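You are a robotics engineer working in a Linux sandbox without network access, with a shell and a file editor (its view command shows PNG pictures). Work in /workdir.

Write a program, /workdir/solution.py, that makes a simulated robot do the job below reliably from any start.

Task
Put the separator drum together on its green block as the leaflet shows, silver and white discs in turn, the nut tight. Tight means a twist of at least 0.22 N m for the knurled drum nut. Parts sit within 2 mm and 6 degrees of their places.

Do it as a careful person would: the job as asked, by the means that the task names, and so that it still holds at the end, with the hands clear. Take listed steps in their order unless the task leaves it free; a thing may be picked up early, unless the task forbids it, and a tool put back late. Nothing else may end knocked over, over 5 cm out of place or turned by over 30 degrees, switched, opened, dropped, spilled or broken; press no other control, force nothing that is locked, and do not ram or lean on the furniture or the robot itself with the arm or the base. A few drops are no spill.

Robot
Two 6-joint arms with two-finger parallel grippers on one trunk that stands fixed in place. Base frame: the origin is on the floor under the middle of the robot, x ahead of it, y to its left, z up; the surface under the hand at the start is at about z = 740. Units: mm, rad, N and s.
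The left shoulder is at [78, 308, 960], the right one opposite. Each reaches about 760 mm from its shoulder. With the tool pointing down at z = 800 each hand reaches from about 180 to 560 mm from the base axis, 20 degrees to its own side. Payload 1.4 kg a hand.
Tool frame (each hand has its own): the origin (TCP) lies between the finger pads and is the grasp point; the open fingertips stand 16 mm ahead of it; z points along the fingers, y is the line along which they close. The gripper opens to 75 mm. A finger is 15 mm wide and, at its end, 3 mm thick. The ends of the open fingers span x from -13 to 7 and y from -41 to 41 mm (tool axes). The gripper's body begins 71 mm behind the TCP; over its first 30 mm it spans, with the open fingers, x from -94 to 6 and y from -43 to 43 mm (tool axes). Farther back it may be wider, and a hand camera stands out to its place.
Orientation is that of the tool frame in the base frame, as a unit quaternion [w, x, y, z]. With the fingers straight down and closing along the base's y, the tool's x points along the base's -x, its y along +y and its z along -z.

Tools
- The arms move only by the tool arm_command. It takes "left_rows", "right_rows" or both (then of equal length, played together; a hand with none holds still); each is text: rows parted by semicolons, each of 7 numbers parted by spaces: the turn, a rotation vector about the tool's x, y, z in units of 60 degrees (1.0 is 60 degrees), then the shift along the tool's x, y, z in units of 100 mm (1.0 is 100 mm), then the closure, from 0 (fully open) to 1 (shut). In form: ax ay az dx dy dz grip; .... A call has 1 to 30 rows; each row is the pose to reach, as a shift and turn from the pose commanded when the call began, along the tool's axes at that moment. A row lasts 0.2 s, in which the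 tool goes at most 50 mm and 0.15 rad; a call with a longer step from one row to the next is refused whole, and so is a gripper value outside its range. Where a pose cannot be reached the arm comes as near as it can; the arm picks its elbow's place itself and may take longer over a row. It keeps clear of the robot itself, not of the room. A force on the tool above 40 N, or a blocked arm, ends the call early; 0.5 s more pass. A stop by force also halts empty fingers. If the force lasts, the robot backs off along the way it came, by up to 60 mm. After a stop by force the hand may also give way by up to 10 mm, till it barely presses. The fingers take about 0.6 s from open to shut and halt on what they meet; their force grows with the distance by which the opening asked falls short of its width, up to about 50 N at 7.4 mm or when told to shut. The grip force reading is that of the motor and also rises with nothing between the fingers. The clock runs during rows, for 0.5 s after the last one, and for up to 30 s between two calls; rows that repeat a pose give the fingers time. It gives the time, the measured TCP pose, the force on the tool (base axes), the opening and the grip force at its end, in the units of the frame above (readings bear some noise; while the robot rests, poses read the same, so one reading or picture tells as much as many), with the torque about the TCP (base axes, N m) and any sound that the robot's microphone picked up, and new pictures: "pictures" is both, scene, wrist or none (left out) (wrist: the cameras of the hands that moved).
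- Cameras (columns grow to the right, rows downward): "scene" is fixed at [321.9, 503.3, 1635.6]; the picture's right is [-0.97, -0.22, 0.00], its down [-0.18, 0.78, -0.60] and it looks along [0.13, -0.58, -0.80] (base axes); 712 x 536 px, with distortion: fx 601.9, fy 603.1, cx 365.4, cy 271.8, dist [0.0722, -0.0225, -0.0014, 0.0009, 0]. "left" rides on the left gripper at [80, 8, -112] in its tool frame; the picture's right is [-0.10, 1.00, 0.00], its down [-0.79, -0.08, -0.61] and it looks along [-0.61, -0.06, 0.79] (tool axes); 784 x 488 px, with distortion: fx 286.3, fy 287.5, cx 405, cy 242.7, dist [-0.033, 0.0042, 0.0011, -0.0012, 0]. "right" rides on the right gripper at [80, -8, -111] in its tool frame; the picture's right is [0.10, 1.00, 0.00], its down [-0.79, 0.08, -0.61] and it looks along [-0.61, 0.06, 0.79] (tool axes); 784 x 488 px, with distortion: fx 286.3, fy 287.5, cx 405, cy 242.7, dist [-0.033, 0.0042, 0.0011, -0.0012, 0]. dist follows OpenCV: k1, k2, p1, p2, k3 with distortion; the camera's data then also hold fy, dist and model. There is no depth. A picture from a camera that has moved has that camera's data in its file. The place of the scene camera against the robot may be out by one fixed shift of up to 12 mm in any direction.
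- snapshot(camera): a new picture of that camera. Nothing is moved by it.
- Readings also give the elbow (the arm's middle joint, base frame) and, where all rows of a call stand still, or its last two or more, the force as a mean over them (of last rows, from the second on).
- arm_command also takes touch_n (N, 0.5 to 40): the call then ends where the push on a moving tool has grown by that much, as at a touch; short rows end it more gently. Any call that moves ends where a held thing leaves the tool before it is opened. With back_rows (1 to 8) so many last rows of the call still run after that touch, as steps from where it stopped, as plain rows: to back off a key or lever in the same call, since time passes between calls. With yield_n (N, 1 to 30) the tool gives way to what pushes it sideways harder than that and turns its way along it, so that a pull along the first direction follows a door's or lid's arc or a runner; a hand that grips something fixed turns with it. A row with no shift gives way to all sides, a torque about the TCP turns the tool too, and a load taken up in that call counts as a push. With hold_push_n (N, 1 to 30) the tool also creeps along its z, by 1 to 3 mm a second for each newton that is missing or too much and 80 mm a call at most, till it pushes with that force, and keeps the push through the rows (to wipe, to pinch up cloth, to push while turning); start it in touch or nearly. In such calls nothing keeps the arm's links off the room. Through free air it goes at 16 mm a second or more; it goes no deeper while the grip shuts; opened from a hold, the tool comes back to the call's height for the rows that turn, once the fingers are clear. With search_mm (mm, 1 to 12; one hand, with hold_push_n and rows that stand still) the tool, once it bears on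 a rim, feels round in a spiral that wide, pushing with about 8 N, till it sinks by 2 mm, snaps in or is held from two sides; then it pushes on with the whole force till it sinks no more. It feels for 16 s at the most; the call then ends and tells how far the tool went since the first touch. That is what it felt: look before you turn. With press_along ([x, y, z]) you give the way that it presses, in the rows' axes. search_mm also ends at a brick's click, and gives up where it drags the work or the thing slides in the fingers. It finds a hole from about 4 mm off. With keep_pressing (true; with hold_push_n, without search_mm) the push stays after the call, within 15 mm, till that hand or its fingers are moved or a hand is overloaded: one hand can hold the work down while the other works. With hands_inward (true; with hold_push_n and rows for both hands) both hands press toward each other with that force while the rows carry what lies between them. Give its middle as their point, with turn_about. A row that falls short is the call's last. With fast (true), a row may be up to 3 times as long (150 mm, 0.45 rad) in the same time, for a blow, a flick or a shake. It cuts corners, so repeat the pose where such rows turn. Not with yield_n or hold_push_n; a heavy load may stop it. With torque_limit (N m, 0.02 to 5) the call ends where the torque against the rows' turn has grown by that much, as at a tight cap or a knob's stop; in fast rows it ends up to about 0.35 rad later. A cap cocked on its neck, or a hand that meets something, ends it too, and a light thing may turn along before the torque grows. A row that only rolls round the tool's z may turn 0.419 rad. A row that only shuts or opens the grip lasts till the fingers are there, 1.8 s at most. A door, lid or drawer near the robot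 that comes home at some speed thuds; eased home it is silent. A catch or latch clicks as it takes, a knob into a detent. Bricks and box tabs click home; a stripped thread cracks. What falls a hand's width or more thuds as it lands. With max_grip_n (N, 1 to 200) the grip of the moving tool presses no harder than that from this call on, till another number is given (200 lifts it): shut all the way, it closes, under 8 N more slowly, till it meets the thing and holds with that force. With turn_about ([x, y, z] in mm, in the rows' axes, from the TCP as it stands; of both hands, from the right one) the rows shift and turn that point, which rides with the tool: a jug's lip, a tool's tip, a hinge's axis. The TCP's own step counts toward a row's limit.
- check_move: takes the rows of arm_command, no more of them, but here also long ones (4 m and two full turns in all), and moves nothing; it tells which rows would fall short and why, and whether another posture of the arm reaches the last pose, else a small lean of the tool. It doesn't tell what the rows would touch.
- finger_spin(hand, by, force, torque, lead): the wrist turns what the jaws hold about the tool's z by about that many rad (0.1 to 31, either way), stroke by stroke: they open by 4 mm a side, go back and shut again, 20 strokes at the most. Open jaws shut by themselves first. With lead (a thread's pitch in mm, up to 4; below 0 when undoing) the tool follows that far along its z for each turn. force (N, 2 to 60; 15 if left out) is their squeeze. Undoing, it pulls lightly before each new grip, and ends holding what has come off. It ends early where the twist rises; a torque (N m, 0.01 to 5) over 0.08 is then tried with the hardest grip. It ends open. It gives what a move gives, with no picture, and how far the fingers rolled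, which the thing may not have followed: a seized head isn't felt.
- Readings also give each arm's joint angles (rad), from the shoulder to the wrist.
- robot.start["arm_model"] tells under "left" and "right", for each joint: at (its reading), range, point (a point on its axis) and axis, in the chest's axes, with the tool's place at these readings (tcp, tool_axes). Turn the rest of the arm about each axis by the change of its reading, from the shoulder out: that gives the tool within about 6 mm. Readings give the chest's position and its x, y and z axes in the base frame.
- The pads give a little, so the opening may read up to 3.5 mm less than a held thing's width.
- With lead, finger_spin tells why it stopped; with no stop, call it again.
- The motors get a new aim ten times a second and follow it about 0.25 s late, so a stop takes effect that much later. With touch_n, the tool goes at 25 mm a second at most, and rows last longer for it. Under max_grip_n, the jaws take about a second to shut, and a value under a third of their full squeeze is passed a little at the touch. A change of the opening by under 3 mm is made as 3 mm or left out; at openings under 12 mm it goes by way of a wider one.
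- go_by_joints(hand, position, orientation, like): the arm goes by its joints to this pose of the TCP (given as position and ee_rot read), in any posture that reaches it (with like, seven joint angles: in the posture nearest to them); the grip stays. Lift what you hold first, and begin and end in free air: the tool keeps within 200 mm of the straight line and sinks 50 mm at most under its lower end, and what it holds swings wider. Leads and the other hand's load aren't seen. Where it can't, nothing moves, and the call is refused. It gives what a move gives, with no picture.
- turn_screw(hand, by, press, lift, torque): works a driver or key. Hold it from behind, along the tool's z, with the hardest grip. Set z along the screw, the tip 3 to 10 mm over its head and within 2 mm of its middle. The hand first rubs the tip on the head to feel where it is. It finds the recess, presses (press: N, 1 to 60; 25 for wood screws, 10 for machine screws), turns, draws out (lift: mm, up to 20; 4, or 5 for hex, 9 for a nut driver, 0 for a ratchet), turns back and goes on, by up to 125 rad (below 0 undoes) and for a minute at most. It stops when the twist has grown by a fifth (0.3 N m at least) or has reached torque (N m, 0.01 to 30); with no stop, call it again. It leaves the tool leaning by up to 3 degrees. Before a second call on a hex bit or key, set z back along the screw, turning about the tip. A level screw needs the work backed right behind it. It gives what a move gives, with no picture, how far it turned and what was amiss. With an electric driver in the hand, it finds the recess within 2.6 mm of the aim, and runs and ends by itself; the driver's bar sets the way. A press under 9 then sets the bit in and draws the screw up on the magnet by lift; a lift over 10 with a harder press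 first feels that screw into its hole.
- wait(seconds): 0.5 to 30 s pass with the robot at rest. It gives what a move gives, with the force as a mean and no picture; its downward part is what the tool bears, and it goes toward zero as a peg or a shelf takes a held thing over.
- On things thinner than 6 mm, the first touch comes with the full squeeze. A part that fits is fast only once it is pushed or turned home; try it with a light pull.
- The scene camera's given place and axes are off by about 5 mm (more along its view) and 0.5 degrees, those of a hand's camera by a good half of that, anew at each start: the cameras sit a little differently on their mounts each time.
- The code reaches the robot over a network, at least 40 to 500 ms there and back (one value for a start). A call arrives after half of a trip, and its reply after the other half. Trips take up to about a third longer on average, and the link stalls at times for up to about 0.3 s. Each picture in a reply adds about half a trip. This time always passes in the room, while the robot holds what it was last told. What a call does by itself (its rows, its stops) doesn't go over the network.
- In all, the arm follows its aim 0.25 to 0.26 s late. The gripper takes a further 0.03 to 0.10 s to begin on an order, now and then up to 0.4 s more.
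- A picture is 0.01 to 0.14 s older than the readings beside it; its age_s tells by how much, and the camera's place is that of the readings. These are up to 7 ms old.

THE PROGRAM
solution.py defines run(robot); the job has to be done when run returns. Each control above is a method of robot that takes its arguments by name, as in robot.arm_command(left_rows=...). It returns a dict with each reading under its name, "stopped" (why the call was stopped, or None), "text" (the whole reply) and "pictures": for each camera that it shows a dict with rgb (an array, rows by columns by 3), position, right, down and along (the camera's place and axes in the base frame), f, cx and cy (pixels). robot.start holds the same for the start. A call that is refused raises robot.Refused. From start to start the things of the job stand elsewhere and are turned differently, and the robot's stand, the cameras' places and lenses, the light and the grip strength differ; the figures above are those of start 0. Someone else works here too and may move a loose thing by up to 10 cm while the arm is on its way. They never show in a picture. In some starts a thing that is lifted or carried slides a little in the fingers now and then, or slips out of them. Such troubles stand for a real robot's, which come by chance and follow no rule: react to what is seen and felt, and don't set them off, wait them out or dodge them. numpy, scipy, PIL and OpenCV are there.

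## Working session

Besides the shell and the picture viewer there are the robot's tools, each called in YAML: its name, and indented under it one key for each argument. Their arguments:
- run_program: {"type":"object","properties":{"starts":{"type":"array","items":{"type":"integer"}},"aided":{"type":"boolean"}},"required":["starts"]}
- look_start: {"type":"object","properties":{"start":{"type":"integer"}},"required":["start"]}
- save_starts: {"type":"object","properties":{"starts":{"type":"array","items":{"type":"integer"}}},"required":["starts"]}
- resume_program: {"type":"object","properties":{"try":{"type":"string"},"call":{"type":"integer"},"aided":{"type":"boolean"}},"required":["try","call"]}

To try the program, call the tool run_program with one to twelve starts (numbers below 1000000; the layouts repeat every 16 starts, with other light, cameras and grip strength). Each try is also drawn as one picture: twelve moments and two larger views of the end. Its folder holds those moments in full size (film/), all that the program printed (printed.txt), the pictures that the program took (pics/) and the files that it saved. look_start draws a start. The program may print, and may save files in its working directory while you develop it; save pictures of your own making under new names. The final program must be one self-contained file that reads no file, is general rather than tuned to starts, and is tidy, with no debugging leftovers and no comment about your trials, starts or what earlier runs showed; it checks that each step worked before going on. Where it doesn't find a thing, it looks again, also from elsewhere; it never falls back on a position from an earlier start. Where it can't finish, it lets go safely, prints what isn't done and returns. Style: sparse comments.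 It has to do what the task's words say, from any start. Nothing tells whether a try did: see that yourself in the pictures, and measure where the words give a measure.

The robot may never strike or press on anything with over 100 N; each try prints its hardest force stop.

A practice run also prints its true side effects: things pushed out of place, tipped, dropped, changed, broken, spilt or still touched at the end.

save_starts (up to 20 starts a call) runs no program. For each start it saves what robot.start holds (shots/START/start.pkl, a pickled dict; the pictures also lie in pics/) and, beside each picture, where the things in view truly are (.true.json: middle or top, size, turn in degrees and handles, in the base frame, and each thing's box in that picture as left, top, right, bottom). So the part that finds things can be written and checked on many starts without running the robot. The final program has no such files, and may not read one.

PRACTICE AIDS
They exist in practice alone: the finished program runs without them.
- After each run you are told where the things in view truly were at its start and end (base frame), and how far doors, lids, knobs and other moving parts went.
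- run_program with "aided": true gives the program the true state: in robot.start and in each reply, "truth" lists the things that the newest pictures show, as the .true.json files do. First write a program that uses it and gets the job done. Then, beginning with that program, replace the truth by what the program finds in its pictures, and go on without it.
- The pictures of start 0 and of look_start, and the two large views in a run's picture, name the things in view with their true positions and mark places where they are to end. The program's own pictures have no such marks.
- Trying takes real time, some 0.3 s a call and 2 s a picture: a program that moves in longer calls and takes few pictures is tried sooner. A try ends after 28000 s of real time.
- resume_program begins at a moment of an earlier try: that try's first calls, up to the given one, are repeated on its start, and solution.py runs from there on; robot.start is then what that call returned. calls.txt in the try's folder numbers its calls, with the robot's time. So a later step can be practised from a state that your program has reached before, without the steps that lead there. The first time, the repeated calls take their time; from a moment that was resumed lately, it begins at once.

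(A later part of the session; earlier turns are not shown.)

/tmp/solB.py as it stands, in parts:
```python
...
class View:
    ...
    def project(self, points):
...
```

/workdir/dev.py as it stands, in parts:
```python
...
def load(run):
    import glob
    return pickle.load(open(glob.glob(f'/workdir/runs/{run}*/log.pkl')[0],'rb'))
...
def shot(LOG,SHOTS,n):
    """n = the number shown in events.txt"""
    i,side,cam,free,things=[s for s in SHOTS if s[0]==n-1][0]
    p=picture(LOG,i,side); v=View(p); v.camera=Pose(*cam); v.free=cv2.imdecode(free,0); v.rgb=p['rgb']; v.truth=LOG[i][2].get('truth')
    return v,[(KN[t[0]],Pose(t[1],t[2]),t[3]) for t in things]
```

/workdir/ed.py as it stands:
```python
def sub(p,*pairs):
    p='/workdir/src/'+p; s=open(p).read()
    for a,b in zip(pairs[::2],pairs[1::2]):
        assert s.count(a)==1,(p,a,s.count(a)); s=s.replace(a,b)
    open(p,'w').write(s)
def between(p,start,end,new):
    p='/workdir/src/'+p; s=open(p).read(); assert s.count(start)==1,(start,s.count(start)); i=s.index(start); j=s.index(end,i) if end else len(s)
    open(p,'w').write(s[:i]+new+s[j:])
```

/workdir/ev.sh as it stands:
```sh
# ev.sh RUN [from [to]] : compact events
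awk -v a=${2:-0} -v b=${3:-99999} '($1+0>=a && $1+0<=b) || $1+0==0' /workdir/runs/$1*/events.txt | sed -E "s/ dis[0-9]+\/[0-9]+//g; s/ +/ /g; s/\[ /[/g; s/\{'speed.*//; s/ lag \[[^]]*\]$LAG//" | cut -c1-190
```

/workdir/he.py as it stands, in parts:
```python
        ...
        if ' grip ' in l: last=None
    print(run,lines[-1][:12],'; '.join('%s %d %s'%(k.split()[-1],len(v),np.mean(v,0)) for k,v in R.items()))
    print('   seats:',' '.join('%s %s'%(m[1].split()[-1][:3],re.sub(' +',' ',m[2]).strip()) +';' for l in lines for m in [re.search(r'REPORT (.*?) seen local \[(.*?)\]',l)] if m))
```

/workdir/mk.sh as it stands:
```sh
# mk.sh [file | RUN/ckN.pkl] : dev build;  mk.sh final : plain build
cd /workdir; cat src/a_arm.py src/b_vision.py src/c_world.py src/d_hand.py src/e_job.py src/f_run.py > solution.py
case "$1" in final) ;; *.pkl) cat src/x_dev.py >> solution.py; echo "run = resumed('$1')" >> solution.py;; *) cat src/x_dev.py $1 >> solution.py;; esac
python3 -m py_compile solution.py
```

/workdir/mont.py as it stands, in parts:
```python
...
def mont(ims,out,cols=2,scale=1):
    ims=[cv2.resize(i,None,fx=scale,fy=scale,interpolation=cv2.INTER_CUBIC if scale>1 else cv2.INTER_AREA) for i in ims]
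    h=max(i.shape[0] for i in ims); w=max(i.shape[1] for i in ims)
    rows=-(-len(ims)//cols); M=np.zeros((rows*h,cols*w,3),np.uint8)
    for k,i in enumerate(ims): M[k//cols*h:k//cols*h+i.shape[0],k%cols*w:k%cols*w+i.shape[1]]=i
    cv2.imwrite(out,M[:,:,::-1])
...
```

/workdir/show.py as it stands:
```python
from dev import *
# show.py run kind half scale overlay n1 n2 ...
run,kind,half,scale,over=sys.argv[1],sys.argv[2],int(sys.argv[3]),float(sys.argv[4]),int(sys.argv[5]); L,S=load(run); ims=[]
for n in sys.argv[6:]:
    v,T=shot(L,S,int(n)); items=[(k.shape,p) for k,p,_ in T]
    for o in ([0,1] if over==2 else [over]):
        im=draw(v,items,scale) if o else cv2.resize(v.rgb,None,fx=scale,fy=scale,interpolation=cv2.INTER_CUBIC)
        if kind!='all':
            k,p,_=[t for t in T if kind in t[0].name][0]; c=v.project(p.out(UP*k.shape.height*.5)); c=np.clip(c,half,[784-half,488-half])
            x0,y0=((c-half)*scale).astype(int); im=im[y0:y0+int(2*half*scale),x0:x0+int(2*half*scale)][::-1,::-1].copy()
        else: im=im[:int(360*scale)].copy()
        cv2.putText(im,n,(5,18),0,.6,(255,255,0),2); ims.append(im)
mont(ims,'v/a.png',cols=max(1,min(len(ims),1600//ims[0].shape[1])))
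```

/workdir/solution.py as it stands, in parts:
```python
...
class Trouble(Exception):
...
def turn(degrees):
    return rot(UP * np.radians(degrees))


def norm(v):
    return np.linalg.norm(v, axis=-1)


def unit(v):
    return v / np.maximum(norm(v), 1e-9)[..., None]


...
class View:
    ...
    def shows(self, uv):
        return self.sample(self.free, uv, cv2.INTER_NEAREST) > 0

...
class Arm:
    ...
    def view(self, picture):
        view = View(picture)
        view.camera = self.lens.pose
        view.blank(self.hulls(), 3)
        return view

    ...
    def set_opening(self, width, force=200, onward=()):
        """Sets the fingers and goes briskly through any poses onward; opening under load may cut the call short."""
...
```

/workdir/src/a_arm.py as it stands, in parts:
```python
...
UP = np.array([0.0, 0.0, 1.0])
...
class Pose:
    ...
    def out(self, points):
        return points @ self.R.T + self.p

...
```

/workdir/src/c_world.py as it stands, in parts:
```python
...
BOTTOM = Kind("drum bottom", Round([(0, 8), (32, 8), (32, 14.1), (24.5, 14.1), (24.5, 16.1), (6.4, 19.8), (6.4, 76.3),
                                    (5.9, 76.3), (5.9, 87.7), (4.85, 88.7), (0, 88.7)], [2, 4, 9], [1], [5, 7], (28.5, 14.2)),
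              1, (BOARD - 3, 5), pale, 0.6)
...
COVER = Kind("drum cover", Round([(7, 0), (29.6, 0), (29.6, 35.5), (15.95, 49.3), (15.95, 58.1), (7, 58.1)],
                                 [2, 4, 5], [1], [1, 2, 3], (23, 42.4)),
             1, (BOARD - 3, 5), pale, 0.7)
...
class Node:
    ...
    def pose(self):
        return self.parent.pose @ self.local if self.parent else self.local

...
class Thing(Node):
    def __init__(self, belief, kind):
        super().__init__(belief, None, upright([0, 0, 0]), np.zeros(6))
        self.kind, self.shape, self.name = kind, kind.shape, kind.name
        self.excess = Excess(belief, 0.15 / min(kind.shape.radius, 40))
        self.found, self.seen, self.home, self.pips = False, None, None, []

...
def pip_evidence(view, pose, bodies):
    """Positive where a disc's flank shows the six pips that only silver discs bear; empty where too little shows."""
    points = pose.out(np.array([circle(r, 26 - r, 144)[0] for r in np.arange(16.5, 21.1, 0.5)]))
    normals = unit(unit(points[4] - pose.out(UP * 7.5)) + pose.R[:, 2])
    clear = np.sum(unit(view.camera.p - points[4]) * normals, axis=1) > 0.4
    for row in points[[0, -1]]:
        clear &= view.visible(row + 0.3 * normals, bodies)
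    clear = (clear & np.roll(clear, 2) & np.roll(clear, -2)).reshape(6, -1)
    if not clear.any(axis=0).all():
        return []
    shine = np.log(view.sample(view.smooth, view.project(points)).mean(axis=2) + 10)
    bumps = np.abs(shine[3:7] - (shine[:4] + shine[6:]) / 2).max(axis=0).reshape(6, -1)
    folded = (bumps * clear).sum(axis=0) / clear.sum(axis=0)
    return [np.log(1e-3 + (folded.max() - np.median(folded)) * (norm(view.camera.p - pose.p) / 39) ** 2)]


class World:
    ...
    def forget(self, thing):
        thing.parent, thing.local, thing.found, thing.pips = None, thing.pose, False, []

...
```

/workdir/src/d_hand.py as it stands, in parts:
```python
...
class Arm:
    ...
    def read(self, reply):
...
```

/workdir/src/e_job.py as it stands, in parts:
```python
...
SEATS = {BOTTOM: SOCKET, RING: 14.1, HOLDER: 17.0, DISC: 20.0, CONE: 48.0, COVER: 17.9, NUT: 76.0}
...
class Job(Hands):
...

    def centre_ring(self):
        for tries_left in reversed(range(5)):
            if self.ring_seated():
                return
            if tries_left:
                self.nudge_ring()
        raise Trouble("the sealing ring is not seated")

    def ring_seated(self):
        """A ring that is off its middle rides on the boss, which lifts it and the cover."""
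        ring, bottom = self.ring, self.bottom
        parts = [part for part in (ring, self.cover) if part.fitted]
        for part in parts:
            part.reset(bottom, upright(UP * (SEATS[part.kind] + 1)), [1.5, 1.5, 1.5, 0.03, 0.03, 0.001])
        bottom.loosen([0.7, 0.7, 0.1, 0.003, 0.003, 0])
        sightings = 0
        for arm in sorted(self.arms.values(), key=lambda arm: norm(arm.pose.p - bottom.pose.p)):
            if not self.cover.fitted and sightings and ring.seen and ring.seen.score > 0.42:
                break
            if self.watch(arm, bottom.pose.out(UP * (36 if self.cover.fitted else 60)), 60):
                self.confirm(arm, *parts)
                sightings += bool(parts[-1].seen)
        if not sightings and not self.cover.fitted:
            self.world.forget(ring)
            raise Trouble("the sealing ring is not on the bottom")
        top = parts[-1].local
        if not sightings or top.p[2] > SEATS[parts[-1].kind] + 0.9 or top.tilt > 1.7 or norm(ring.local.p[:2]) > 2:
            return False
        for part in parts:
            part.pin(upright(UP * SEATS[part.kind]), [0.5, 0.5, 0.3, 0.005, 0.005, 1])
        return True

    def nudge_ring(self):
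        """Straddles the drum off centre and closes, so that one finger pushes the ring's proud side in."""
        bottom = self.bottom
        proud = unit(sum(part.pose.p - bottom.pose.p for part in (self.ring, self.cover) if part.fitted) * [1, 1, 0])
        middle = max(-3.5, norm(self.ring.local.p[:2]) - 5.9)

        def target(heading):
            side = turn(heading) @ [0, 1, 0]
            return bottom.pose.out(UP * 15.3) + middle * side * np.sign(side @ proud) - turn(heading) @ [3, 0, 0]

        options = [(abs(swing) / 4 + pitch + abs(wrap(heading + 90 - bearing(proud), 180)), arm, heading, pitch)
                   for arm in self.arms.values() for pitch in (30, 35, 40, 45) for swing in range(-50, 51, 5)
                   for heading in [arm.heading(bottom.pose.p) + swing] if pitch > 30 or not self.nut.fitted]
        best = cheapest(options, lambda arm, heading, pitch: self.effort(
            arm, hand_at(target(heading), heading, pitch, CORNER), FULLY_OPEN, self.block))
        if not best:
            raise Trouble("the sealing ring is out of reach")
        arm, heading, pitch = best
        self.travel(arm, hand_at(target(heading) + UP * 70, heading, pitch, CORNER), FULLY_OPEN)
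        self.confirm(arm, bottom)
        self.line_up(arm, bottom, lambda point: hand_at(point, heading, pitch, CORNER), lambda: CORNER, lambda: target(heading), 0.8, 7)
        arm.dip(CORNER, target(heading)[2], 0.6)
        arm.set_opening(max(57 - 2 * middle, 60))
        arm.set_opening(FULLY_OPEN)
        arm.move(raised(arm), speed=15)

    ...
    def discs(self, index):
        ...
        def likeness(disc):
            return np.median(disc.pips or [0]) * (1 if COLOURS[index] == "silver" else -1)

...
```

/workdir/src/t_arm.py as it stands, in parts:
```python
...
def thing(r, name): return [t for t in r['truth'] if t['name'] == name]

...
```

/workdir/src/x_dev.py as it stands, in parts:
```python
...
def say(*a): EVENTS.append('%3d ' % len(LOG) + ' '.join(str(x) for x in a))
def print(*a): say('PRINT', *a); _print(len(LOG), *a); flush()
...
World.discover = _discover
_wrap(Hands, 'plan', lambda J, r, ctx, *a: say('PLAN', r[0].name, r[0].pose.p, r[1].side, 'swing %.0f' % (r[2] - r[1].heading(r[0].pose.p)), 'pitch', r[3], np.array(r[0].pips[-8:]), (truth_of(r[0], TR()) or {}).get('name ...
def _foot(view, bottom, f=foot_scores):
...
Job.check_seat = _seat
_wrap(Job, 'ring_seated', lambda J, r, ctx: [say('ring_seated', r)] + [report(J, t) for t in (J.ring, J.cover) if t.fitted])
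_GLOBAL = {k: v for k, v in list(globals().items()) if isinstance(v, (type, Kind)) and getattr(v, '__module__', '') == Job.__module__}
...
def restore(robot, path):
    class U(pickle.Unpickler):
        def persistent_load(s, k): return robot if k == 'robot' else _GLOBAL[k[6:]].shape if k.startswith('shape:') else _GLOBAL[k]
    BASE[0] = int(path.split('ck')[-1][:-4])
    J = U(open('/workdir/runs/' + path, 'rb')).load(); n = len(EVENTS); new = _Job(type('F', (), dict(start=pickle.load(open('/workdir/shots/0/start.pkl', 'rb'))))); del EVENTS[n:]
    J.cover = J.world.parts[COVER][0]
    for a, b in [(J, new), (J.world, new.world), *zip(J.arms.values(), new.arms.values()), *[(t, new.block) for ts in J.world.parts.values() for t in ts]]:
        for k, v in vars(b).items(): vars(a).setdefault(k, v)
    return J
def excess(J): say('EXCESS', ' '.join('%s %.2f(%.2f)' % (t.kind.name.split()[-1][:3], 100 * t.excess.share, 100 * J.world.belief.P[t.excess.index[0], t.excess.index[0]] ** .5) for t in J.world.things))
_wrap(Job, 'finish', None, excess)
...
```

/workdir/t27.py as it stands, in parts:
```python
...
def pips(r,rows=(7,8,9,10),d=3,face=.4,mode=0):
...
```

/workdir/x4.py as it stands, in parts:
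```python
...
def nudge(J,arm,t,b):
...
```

```bash
cd /workdir && sh ev.sh 036_start68 512 560; OMP_NUM_THREADS=1 timeout 200 python3 show.py 036_start68 cover 110 3.5 0 535 539 553 557
```

```text
519 trim 0.58 -> 0.15 in 9
520 look r jump [-0.1 0.5 0.1] blo59/0 rin74/1 nut79/0 cov62/0 bot65/0
520 held drum nut seen79 local [0.2 -0.2 19.4] at [533.5 -83.7 852.3] tilt 0.5 open 34.2 true tilt 1 err [0.6 0.7 0.1]
522 trim 0.68 -> 0.24 in 2
523 look r jump [0.4 -0.5 0.2] blo58/0 rin74/0 nut80/0 cov65/2 bot63/1
523 held drum nut seen80 local [0.2 -0.2 19.4] at [534. -84.7 852.2] tilt 0.6 open 34.2 true tilt 1 err [1. -0.3 -0. ]
526 dip True 6.5 -> -1.8 [-1.9 -0.9 -8.4]
528 grip r [48.2] 47.7 0.1 shift [0. 0. -0.1]
529 move r t940 [526.5 -87.9 885.6] d [0. 0. 23.5] err [-0.3 -0.1 -3.5 -0.1 0.4 0. ]
530 look r jump [-0.3 0.2 -0.6] blo56/0 rin54/5 nut71/0 cov63/1
530 == REPORT drum nut seen local [0.2 -0.1 87.8] tilt 0.1 ('knurled drum nut', array([0., 0.]), [843.0, 856.0], 0, -145.0)
530 STEP tighten_nut []
530 CHECKPOINT call 529 real 1358
531 move r t943 [525.8 -87.8 885.6] d [0. 0. 4.1] err [0.1 0. 0.4 -0. 0. -0. ]
532 grip r [75.] 74.8 0.1 shift [0. 0. -0.]
533 move r t948 [467.2 -115.1 805.3] d [-58.7 -27.3 -80.7] err [-3. -1.1 -4.3 0.1 0.9 0. ]
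534 look r jump [1.1 0.1 1.6] blo56/0 rin47/1 nut59/3 cov58/2
535 move r t954 [307.5 -389.1 945.3] d [-157.8 -273. 142.7] err [-0.3 1.3 -0.9 0.2 0.3 0.1]
536 move l t955 [309.4 393.3 950.3] d [0. 0. 0.] err [-1.3 0.1 0.9 -0.1 0.3 0.1]
537 grip l [75.] 75.0 0.0 shift [0. 0.2 0.2]
538 move l t963 [477.2 -40.4 805.3] d [169.1 -433.9 -146.2] err [-3.9 -0.9 -1.1 0.1 0.5 -0.6]
539 look l jump [0.8 0.5 -0.8] blo35/1 rin42/1 nut47/1 cov58/3
539 ring_seated False
539 == REPORT sealing ring seen local [1.2 -0.4 13.9] tilt 2.0 ('rubber sealing ring', array([0., 1.]), [770.0, 775.0], 0, 43.0)
539 == REPORT drum cover seen local [-1.8 1.2 19.5] tilt 2.0 ('drum cover', array([-2., -1.]), [774.0, 835.0], 2, -159.0)
540 move l t969 [534.3 -75.4 856.8] d [60.2 -34.7 53.4] err [-1. 0.8 -0.7 0.1 0.2 -0. ]
541 look l jump [0. 0.9 0.7] blo48/1 rin41/2 nut58/1 cov60/3 bot47/4
542 move l t974 [536.7 -76.5 793.7] d [3.4 -2.8 -63.1] err [0.6 0.4 1.5 0.1 0.1 0.1]
544 trim 0.85 -> 0.57 in 2
545 look l jump [0.8 0.3 1.2] blo38/4 rin45/3 nut69/0 cov60/1 bot51/0
549 dip True 10.1 -> -2.4 [-3.4 1.9 -12.5]
550 grip l [64.] 64.0 0.5 shift [-1.4 0. -0.9]
551 grip l [75.] 75.0 0.1 shift [-0. 0. -0.]
552 move l t990 [532.9 -74.7 882.1] d [0. 0. 98.6] err [-0.9 0.1 -1.3 0.2 0.2 -0.1]
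553 move l t995 [477.7 -40. 805.3] d [-54.3 34.6 -75.5] err [-3.7 -0.1 -3.6 0.4 0.3 -0.1]
554 ASTRAY drum cover [-2.4 0.9 0.6 1.1 1.7 -0. ]
554 look l jump [1.1 0.6 0.8] blo35/1 rin43/1 nut44/2 cov56/4
555 move l t1002 [307.5 389.1 945.3] d [-167.6 428.6 142.8] err [-1. 0.1 0.9 0.1 0.4 -0.1]
556 move r t1007 [468.2 -114.3 805.2] d [158.6 276.3 -142.2] err [-2.1 -1.3 -1.5 -0. 0.4 0.1]
557 look r jump [-0.1 -0.3 -0.5] blo53/1 rin37/0 nut59/0 cov57/0
557 ring_seated False
557 == REPORT sealing ring seen local [0.9 -0.2 14.1] tilt 0.7 ('rubber sealing ring', array([1., 1.]), [770.0, 775.0], 0, 43.0)
557 == REPORT drum cover seen local [-2.2 1.5 19.5] tilt 2.1 ('drum cover', array([-1., -1.]), [774.0, 835.0], 2, -159.0)
558 move r t1013 [307.5 -389.1 945.3] d [-158.5 -273.1 142.1] err [1.4 0.4 -0.3 -0. -0.1 0.1]
559 move l t1020 [533.8 -76.4 857.2] d [227.2 -466. -89.2] err [-1.2 -0.7 -1.1 0.2 0.4 0.2]
560 look l jump [0.2 0.6 0.4] blo42/2 rin45/1 nut64/0 cov59/0 bot43/0Traceback (most recent call last):
  File "/workdir/show.py", line 5, in <module>
    v,T=shot(L,S,int(n)); items=[(k.shape,p) for k,p,_ in T]
        ~~~~^^^^^^^^^^^^
  File "/workdir/dev.py", line 27, in shot
    i,side,cam,free,things=[s for s in SHOTS if s[0]==n-1][0]
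                           ~~~~~~~~~~~~~~~~~~~~~~~~~~~~~~~^^^
IndexError: list index out of range
```

```bash
cd /workdir && sh ev.sh 036_start68 530 1210 | grep -E " dip |grip . \[6" | sed -E "s/^ ?[0-9]+ //" | paste - - | cut -c1-120 | head -14; echo; for r in 036_start65:397:430 033_start21:475:490; do sh ev.sh $(echo $r | tr : ' ') | grep -E " dip |grip . \[6" | paste - - | cut -c1-120; done; grep -h ASTRAY runs/036_start6[12]/events.txt | sed -E "s/ +/ /g" | head; OMP_NUM_THREADS=1 timeout 200 python3 show.py 036_start68 cover 110 3.5 0 534 539 554 557
```

```text
dip True 10.1 -> -2.4 [-3.4 1.9 -12.5]	grip l [64.] 64.0 0.5 shift [-1.4 0. -0.9]
dip True 9.1 -> -0.2 [-3. 2.1 -9.3]	grip l [64.] 64.3 1.2 shift [-2. -0.5 -0.6]
dip True 8.5 -> -0.2 [-3.4 -1.1 -8.8]	grip r [64.] 63.8 0.4 shift [-2. 0.3 -1. ]
dip True 8.3 -> -2.2 [-2.6 1.7 -10.5]	grip l [64.] 64.4 2.6 shift [-1.6 -2.2 0.5]
dip True 8.8 -> -0.4 [-3.3 -1. -9.2]	grip r [64.] 63.8 0.1 shift [-1.6 0.2 -0.5]
dip True 11.1 -> -2.3 [-3.3 2.4 -13.4]	grip l [64.] 64.4 1.9 shift [-0.8 -1.8 0.6]
dip True 9.1 -> 0.1 [-2.2 1.1 -9.1]	grip l [64.] 64.0 0.2 shift [-2.1 0.7 -2.2]
dip True 8.8 -> -0.9 [-2.5 1.6 -9.7]	grip l [64.] 64.0 0.1 shift [-2.3 0.1 -1. ]
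dip True 11.0 -> -0.8 [-3.1 2. -11.9]	grip l [64.] 64.0 0.1 shift [-1.5 -0.1 -0.8]
dip True 9.3 -> -1.2 [-2.6 1.7 -10.5]	grip l [64.] 64.0 0.6 shift [-1.9 0.4 -2.9]
dip True 7.1 -> -0.1 [-1.7 1.2 -7.2]	grip l [64.] 64.0 0.1 shift [-2.1 -0.2 -1. ]
dip True 7.5 -> -0.8 [-2.1 1.5 -8.3]	grip l [64.] 64.3 1.4 shift [-1.4 -0.5 -0.8]
dip True 10.0 -> 0.4 [-2.5 1.3 -9.6]	grip l [64.] 64.0 0.1 shift [-1.3 -0.1 -0.4]
dip True 9.4 -> -6.0 [-4.8 3.3 -15.3]	grip l [64.] 64.4 2.7 shift [-0.5 -0.4 0.1]

403 dip True 7.4 -> -0.1 [-2. 2. -7.6]	404 grip l [64.] 64.0 0.5 shift [-0. 0.5 -1.5]
419 dip True 7.1 -> 0.0 [-1.9 1.7 -7. ]	420 grip l [64.] 64.0 0.0 shift [-0.3 0.2 -1.1]
481 dip True 8.8 -> -2.6 [-3.4 2.3 -11.4]	482 grip l [64] 64.0 0.6 shift [-0.4 -0.4 0. ]
 17 ASTRAY drum bottom [ 3.1 -0.4 -3.1 0. -0.1 0. ]
 23 ASTRAY drum bottom [15.5 0.4 15.6 -0.3 0.5 0.2]
 75 ASTRAY sealing ring [ 0.1 0.8 3.7 -0.1 0.4 0. ]
```

View /workdir/v/a.png

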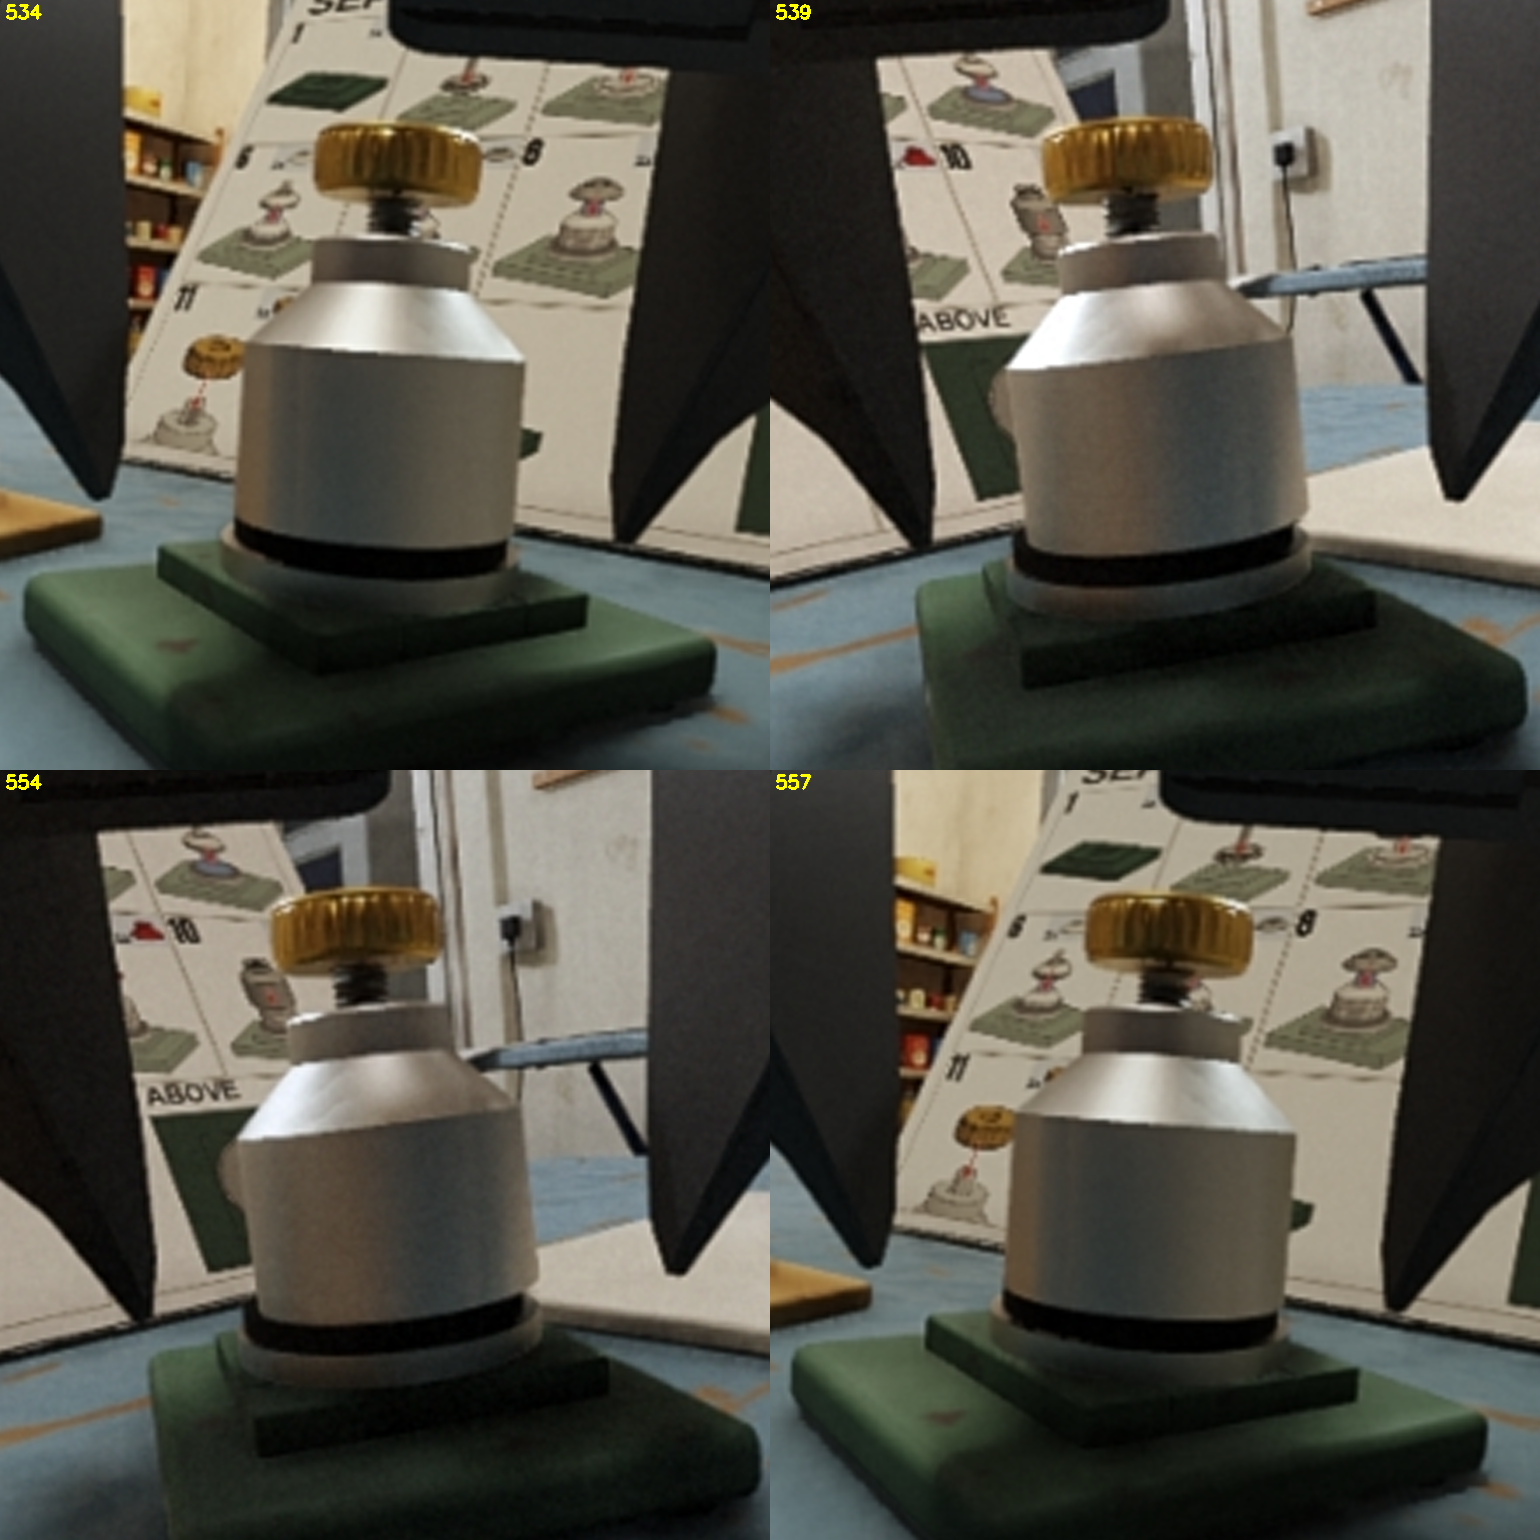

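```bash
cd /workdir && cat > t36.py <<'E'
import re,glob,numpy as np
num=lambda s:[float(x) for x in re.findall(r'-?[\d.]+',s)]
R=[]
for d in sorted(glob.glob('runs/03[3-9]_start*')):
    E=open(d+'/events.txt').read().split('\n'); last=None
    for i,l in enumerate(E):
        if ' dip ' in l: dip=num(l.split('->')[1])[0]
        if re.search(r'grip . \[6[0-4]',l): z=num(l.split('shift')[1])[2]; pushed=True
        if 'ring_seated' in l:
            bare='drum cover' not in E[i+2]; off=np.hypot(*num(E[i+1].split('local')[1])[:2]); 
            if last and bare: R.append((dip,dip+z,last,off,'True' in l,int(d[-2:])))
            last=off if 'False' in l and bare else None
R=np.array(sorted(R,key=lambda r:r[1])); np.set_printoptions(precision=1,suppress=True); print(R)
E
python3 t36.py; grep -h "ring_seated" runs/03[346]_start*/events.txt | wc -l
```

```text
[[-3.7 -3.8  2.   1.4  0.  54. ]
 [-3.  -3.1  3.2  0.7  0.  52. ]
 [-2.9 -3.1  4.7  1.4  1.  61. ]
 [-2.8 -3.   2.4  0.6  0.  69. ]
 [-2.9 -2.9  0.9  0.3  1.  42. ]
 [-0.4 -1.9  3.4  0.4  1.  49. ]
 [-1.5 -1.9  0.3  0.4  1.  70. ]
 [-2.  -1.7  0.4  0.6  1.  54. ]
 [-0.8 -1.6  0.9  0.7  1.  29. ]
 [ 0.7 -1.6  0.6  0.6  1.  69. ]
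 [-0.7 -1.2  0.6  0.4  1.  31. ]
 [ 0.5 -1.2  0.9  0.7  1.  60. ]
 [-1.  -1.2  1.9  0.7  1.  65. ]
 [-1.1 -1.1  1.7  0.5  1.  64. ]
 [ 0.9 -1.   0.5  0.8  1.  43. ]
 [-0.9 -0.9  0.6  0.2  1.  20. ]
 [-0.9 -0.9  1.4  0.4  0.  54. ]
 [-0.6 -0.8  1.6  0.6  1.  55. ]
 [-0.7 -0.8  0.9  0.6  1.  51. ]
 [-0.5 -0.5  1.   0.7  1.  44. ]
 [ 0.1 -0.4  0.7  0.6  1.  52. ]
 [ 0.1 -0.4  1.8  0.2  1.  58. ]
 [-0.2 -0.2  2.2  0.5  1.  50. ]
 [-0.1 -0.2  0.6  0.8  1.  61. ]
 [-0.1 -0.1  0.8  0.6  1.  57. ]
 [ 0.8 -0.1  0.8  0.2  1.  18. ]
 [ 0.2 -0.1  1.9  0.4  1.  66. ]
 [ 1.   0.2  1.7  0.7  1.  67. ]
 [ 0.3  0.2  2.1  0.3  1.  23. ]
 [ 0.3  0.2  2.1  0.3  1.  56. ]
 [ 0.4  0.3  1.3  0.7  1.  25. ]
 [ 0.6  0.4  1.8  0.6  1.  68. ]
 [ 0.9  0.6  0.6  0.7  1.  21. ]
 [ 0.6  0.8  4.4  0.   0.  61. ]]
141
```

```bash
cd /workdir && cat > e10.py <<'E'
from ed import *
sub('e_job.py',
'''        for tries_left in reversed(range(5)):
            if self.ring_seated():
                return
            if tries_left:
                self.nudge_ring()
        raise Trouble("the sealing ring is not seated")

    def ring_seated(self):
        """A ring that is off its middle rides on the boss, which lifts it and the cover."""
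''','''        """The cover may also stick askew on a ring that lies well, so the two are nudged in turn."""
        part = None
        for _ in range(4):
            if self.ring_seated(0.9):
                return
            covers_turn = part is self.ring or (not part and norm(self.ring.local.p[:2]) < 0.8)
            part = self.cover if self.cover.fitted and covers_turn else self.ring
            self.nudge(part)
        if not self.ring_seated(1.7):
            raise Trouble("the sealing ring is not seated")

    def ring_seated(self, slack):
        """A ring that is off its middle rides on the boss, which lifts it and the cover."""
''',
'''top.p[2] > SEATS[parts[-1].kind] + 0.9 or top.tilt > 1.7 or''','''top.p[2] > SEATS[parts[-1].kind] + slack or top.tilt > 1.9 * slack or''',
'''    def nudge_ring(self):
        """Straddles the drum off centre and closes, so that one finger pushes the ring's proud side in."""
        bottom = self.bottom
        proud = unit(sum(part.pose.p - bottom.pose.p for part in (self.ring, self.cover) if part.fitted) * [1, 1, 0])
        middle = max(-3.5, norm(self.ring.local.p[:2]) - 5.9)
''','''    def nudge(self, part):
        """Straddles the drum off centre and closes, so that one finger pushes the part's proud side in."""
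        bottom, proud = self.bottom, (part.pose.p - self.bottom.pose.p) * [1, 1, 0]
        middle, height = max(-3.5, norm(proud) - 5.9), 15.9 if part is self.ring else 19
''',
'UP * 15.3) + middle','UP * height) + middle',
'''raise Trouble("the sealing ring is out of reach")''','''raise Trouble(f"the {part.name} is out of reach")''',
'''np.median(disc.pips or [0]) * (1''','''disc.pips[0] / (disc.pips[1] + 0.01) * (1''')
sub('c_world.py',
'''False, None, None, []''','''False, None, None, np.zeros(2)''',
'''None, thing.pose, False, []''','''None, thing.pose, False, np.zeros(2)''',
'''    """Positive where a disc's flank shows the six pips that only silver discs bear; empty where too little shows."""''',
'''    """A weighted vote, positive where a disc's flank shows the six pips that only silver discs bear, and its weight."""''',
'''        return []
''','''        return np.zeros(2)
''',
'''    return [np.log(1e-3 + (folded.max() - np.median(folded)) * (norm(view.camera.p - pose.p) / 39) ** 2)]''',
'''    distance = norm(view.camera.p - pose.p)
    vote = np.log(1e-3 + (folded.max() - np.median(folded)) * (distance / 39) ** 2)
    return np.array([np.clip(vote, -2, 2), 1]) * (150 / distance) ** 4''')
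sub('x_dev.py','''np.array(r[0].pips[-8:])''',"""'vote %.2f weight %.2f' % (r[0].pips[0] / (r[0].pips[1] + .01), r[0].pips[1])""",
"lambda J, r, ctx: [say('ring_seated', r)]","lambda J, r, ctx, *a: [say('ring_seated', r)]",
"""    J.cover = J.world.parts[COVER][0]
""","""    J.cover = J.world.parts[COVER][0]
    for t in (t for ts in J.world.parts.values() for t in ts):
        if isinstance(t.pips, list): t.pips = np.array([np.median(t.pips or [0]), 1]) * .1
        vars(t.excess).setdefault('belief', J.world.belief); vars(t.excess).setdefault('doubt', .006)
""")
E
python3 e10.py && sh mk.sh 036_start68/ck529.pkl && echo "
Job.tighten_nut = lambda J: J.centre_ring()" >> solution.py; tail -3 solution.py; grep -c . runs/036_start68/calls.txt
```

```text
run = resumed('036_start68/ck529.pkl')

Job.tighten_nut = lambda J: J.centre_ring()
1209
```

resume_program:
  try: "036_start68"
  call: 529
  aided: true

```text
start 68: the program ran to its end; ended at 1154 s after 84 calls; force stops 0; side effects: none; picture: runs/037_start68/film.png
truly, at the start (base frame, mm): green drum block middle [537.0, -83.0, 752.0], turned 153.0 degrees; drum bottom middle [617.0, -224.0, 794.0], turned 176.0 degrees; rubber sealing ring middle [493.0, -360.0, 761.0], turned 0.0 degrees; disc holder middle [587.0, -360.0, 775.0], turned 0.0 degrees; silver disc middle [417.0, 163.0, 768.0], turned -2.0 degrees; white disc middle [414.0, 83.0, 768.0], turned -2.0 degrees; silver disc middle [493.0, 240.0, 768.0], turned -2.0 degrees; white disc middle [564.0, 158.0, 768.0], turned -2.0 degrees; silver disc middle [562.0, 78.0, 768.0], turned -2.0 degrees; white disc middle [488.0, 80.0, 768.0], turned -2.0 degrees; silver disc middle [420.0, 243.0, 768.0], turned -2.0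 degrees; red dividing cone middle [491.0, 160.0, 773.0], turned -2.0 degrees; drum cover middle [461.0, -273.0, 779.0], turned 178.0 degrees; knurled drum nut middle [560.0, -307.0, 756.0], turned -175.0 degrees; peg board middle [491.0, 160.0, 760.0], turned -2.0 degrees; noodle machine crank middle [624.0, 644.0, 927.0], turned to 0.0 degrees (shut 0.0, open 360.0)
truly, at the end (base frame, mm): green drum block middle [537.0, -83.0, 752.0], turned 153.0 degrees; drum bottom middle [537.0, -83.0, 800.0], turned 153.0 degrees; rubber sealing ring middle [538.0, -82.0, 772.0], turned 44.0 degrees; drum cover middle [536.0, -84.0, 804.0], turned -158.0 degrees; knurled drum nut middle [537.0, -83.0, 849.0], turned -146.0 degrees; white drying board middle [535.0, -300.0, 749.0], turned 0.0 degrees; peg board middle [491.0, 160.0, 760.0], turned -2.0 degrees; noodle machine crank middle [624.0, 644.0, 927.0], turned to 0.0 degrees (shut 0.0, open 360.0); noodle tray middle [610.0, 700.0, 852.0], turned 0.0 degrees
truly, parts that move: noodle machine crank turns from 0 (shut) to 360 (open) degrees: 0 at the start, 0 to 0 on the way, 0 at the end
84 The drum is together and its nut is tight.
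```

```bash
cd /workdir; sh ev.sh 037_start68 | grep -E "REPORT|seated| dip |grip . \[6|trim" | cut -c1-170
```

```text
 10 ring_seated False
 10 == REPORT sealing ring seen local [1.6 -0.8 13.9] tilt 0.9 ('rubber sealing ring', array([0., 1.]), [770.0, 775.0], 0, 43.0)
 10 == REPORT drum cover seen local [-1.4 0.9 19.4] tilt 2.1 ('drum cover', array([-2., -1.]), [774.0, 835.0], 2, -159.0)
 14 trim 1.47 -> 0.50 in 1
 19 trim 1.47 -> 0.49 in 4
 23 dip True 10.4 -> -0.3 [-2.9 1.8 -10.8]
 24 grip l [64.] 64.0 0.4 shift [0.1 -0.1 -0.2]
 31 ring_seated False
 31 == REPORT sealing ring seen local [0.6 -0.3 14.1] tilt 2.2 ('rubber sealing ring', array([0., 0.]), [770.0, 775.0], 0, 43.0)
 31 == REPORT drum cover seen local [-2.3 1.5 19.7] tilt 2.7 ('drum cover', array([-2., -1.]), [774.0, 835.0], 3, -159.0)
 35 trim 0.08 -> 0.08 in 0
 37 trim 1.08 -> 0.57 in 1
 41 dip True 7.8 -> -1.4 [-2.7 1.5 -9.2]
 42 grip l [63.5] 64.0 0.0 shift [-1.1 -0.2 -0.6]
 49 ring_seated False
 49 == REPORT sealing ring seen local [0.7 -0.1 14.1] tilt 0.5 ('rubber sealing ring', array([1., 0.]), [770.0, 775.0], 0, 43.0)
 49 == REPORT drum cover seen local [-2.3 1.6 19.5] tilt 2.1 ('drum cover', array([-1., -1.]), [774.0, 835.0], 2, -159.0)
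 53 trim 0.68 -> 0.68 in 0
 57 dip True 9.2 -> 0.3 [-2.2 1.8 -8.9]
 58 grip l [64.] 64.0 0.6 shift [-0.1 0.1 -0.5]
 65 ring_seated False
 65 == REPORT sealing ring seen local [0.2 0. 14. ] tilt 1.2 ('rubber sealing ring', array([0., 0.]), [770.0, 775.0], 0, 43.0)
 65 == REPORT drum cover seen local [-2.8 1.7 19.7] tilt 2.6 ('drum cover', array([-2., -2.]), [774.0, 835.0], 3, -159.0)
 69 trim 0.70 -> 0.70 in 0
 72 trim 1.18 -> 0.55 in 2
 76 dip True 10.9 -> 0.5 [-2.1 1.5 -10.4]
 77 grip l [62.6] 63.0 0.1 shift [-1.3 -0.1 -0.9]
 84 ring_seated True
 84 == REPORT sealing ring seen local [1.1 -0.3 13.7] tilt 0.1 ('rubber sealing ring', array([1., 1.]), [770.0, 775.0], 0, 44.0)
 84 == REPORT drum cover seen local [-1.5 0.8 19.1] tilt 0.9 ('drum cover', array([-1., -1.]), [774.0, 835.0], 2, -158.0)
```

```bash
cd /workdir && cat > t37.py <<'E'
from dev import *
ims=[]
for run,ns in (('036_start68',(539,554)),('037_start68',(28,31,46,49))):
    L,S=load(run); have=[s[0]+1 for s in S]
    for n in ns:
        n=min(have,key=lambda h:abs(h-n)); v,T=shot(L,S,n); p=[p for k,p,_ in T if k is BOTTOM][0]; c=v.project(p.out(UP*17)).astype(int)
        im=v.rgb[c[1]-25:c[1]+25,c[0]-60:c[0]+60][::-1,::-1]; im=(255*(im/255.)**.55).astype(np.uint8)
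        im=cv2.resize(im,None,fx=6.5,fy=6.5,interpolation=cv2.INTER_CUBIC); cv2.putText(im,'%s %d %s'%(run[:3],n,[s[1] for s in S if s[0]==n-1][0]),(5,18),0,.6,(255,255,0),2); ims.append(im)
    del L,S
mont(ims,'v/a.png',cols=2)
E
OMP_NUM_THREADS=1 timeout 200 python3 t37.py
```

```text
(no output)
```

View /workdir/v/a.png

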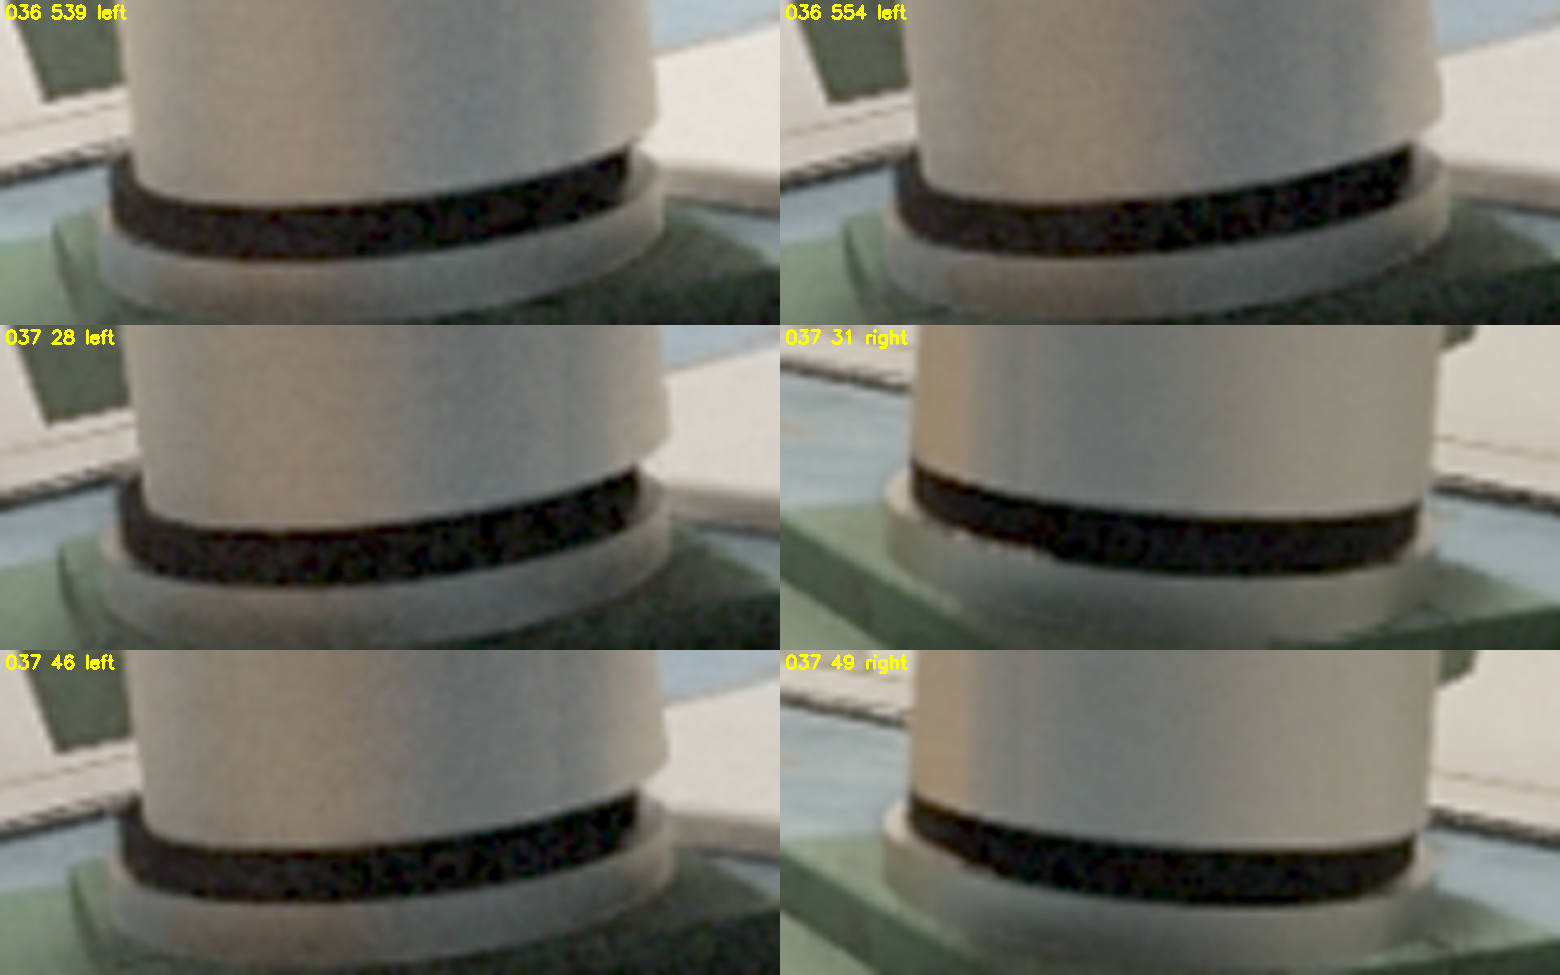

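```bash
cd /workdir && cat > e11.py <<'E'
from ed import *
between('e_job.py','    def centre_ring(self):','    def ring_seated(','''    def centre_ring(self):
        for _ in range(4):
            if self.ring_seated(0.9):
                return
            self.nudge_ring()
        if not self.ring_seated(1.7):
            raise Trouble("the sealing ring is not seated")

''')
sub('e_job.py',
'''    def nudge(self, part):
        """Straddles the drum off centre and closes, so that one finger pushes the part's proud side in."""
        bottom, proud = self.bottom, (part.pose.p - self.bottom.pose.p) * [1, 1, 0]
        middle, height = max(-3.5, norm(proud) - 5.9), 15.9 if part is self.ring else 19
''','''    def nudge_ring(self):
        """One finger pushes a bare ring's proud side in; with the cover on, both squeeze the two into line."""
        bottom, bare = self.bottom, not self.cover.fitted
        proud = max(((part.pose.p - bottom.pose.p) * [1, 1, 0] for part in (self.ring, self.cover) if part.fitted), key=norm)
        middle = max(-3.5, norm(proud) - 5.9) if bare else 0
''',
'UP * height) + middle','UP * (15.9 if bare else 17)) + middle',
'''raise Trouble(f"the {part.name} is out of reach")''','''raise Trouble("the sealing ring is out of reach")''',
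'''        arm.set_opening(max(57 - 2 * middle, 60))
''','''        arm.set_opening(max(57 - 2 * middle, 60) if bare else 0, 20)
''')
E
python3 e11.py && sh mk.sh 036_start68/ck529.pkl && echo "
Job.tighten_nut = lambda J: J.centre_ring()" >> solution.py
```

```text
(no output)
```

resume_program:
  try: "036_start68"
  call: 529
  aided: true

```text
start 68: the program ran to its end; ended at 1061 s after 45 calls; force stops 0; side effects: none; picture: runs/038_start68/film.png
truly, at the start (base frame, mm): green drum block middle [537.0, -83.0, 752.0], turned 153.0 degrees; drum bottom middle [617.0, -224.0, 794.0], turned 176.0 degrees; rubber sealing ring middle [493.0, -360.0, 761.0], turned 0.0 degrees; disc holder middle [587.0, -360.0, 775.0], turned 0.0 degrees; silver disc middle [417.0, 163.0, 768.0], turned -2.0 degrees; white disc middle [414.0, 83.0, 768.0], turned -2.0 degrees; silver disc middle [493.0, 240.0, 768.0], turned -2.0 degrees; white disc middle [564.0, 158.0, 768.0], turned -2.0 degrees; silver disc middle [562.0, 78.0, 768.0], turned -2.0 degrees; white disc middle [488.0, 80.0, 768.0], turned -2.0 degrees; silver disc middle [420.0, 243.0, 768.0], turned -2.0 degrees; red dividing cone middle [491.0, 160.0, 773.0], turned -2.0 degrees; drum cover middle [461.0, -273.0, 779.0], turned 178.0 degrees; knurled drum nut middle [560.0, -307.0, 756.0], turned -175.0 degrees; peg board middle [491.0, 160.0, 760.0], turned -2.0 degrees; noodle machine crank middle [624.0, 644.0, 927.0], turned to 0.0 degrees (shut 0.0, open 360.0)
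truly, at the end (base frame, mm): green drum block middle [537.0, -83.0, 752.0], turned 153.0 degrees; drum bottom middle [537.0, -84.0, 800.0], turned 154.0 degrees; rubber sealing ring middle [536.0, -85.0, 772.0], turned 44.0 degrees; drum cover middle [536.0, -84.0, 803.0], turned -158.0 degrees; knurled drum nut middle [537.0, -84.0, 849.0], turned -146.0 degrees; white drying board middle [535.0, -300.0, 749.0], turned 0.0 degrees; peg board middle [491.0, 160.0, 760.0], turned -2.0 degrees; noodle machine crank middle [624.0, 644.0, 927.0], turned to 0.0 degrees (shut 0.0, open 360.0); noodle tray middle [610.0, 700.0, 852.0], turned 0.0 degrees
truly, parts that move: noodle machine crank turns from 0 (shut) to 360 (open) degrees: 0 at the start, 0 to 0 on the way, 0 at the end
45 The drum is together and its nut is tight.
```

```bash
cd /workdir; sh ev.sh 038_start68 | grep -E "REPORT|seated| dip |grip . \[[06 ]|trim" | cut -c1-170
```

```text
 10 ring_seated False
 10 == REPORT sealing ring seen local [1.3 -0.5 14. ] tilt 1.9 ('rubber sealing ring', array([0., 1.]), [770.0, 775.0], 0, 43.0)
 10 == REPORT drum cover seen local [-1.6 1.1 19.5] tilt 1.9 ('drum cover', array([-2., -1.]), [774.0, 835.0], 2, -159.0)
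 13 trim 0.62 -> 0.62 in 0
 15 trim 1.98 -> 0.34 in 1
 18 dip True 10.0 -> -0.5 [-2.7 1.8 -10.5]
 19 grip l [0 20] 61.2 17.2 shift [-0. -0. -0.4]
 26 ring_seated False
 26 == REPORT sealing ring seen local [0.5 -0.1 13.7] tilt 1.1 ('rubber sealing ring', array([1., 1.]), [770.0, 775.0], 0, 43.0)
 26 == REPORT drum cover seen local [-2.3 1.4 19.6] tilt 2.0 ('drum cover', array([-1., -1.]), [774.0, 835.0], 2, -159.0)
 31 trim 1.76 -> 0.74 in 1
 34 trim 2.21 -> 0.33 in 2
 37 dip True 11.6 -> 0.1 [-3.2 2. -11.6]
 38 grip l [0 20] 58.4 17.8 shift [-0.2 0.2 -0.9]
 45 ring_seated True
 45 == REPORT sealing ring seen local [-0.4 0.2 14. ] tilt 0.2 ('rubber sealing ring', array([-1., -1.]), [770.0, 774.0], 0, 44.0)
 45 == REPORT drum cover seen local [-0.2 0.2 18.4] tilt 0.1 ('drum cover', array([-1., 0.]), [774.0, 832.0], 0, -158.0)
```

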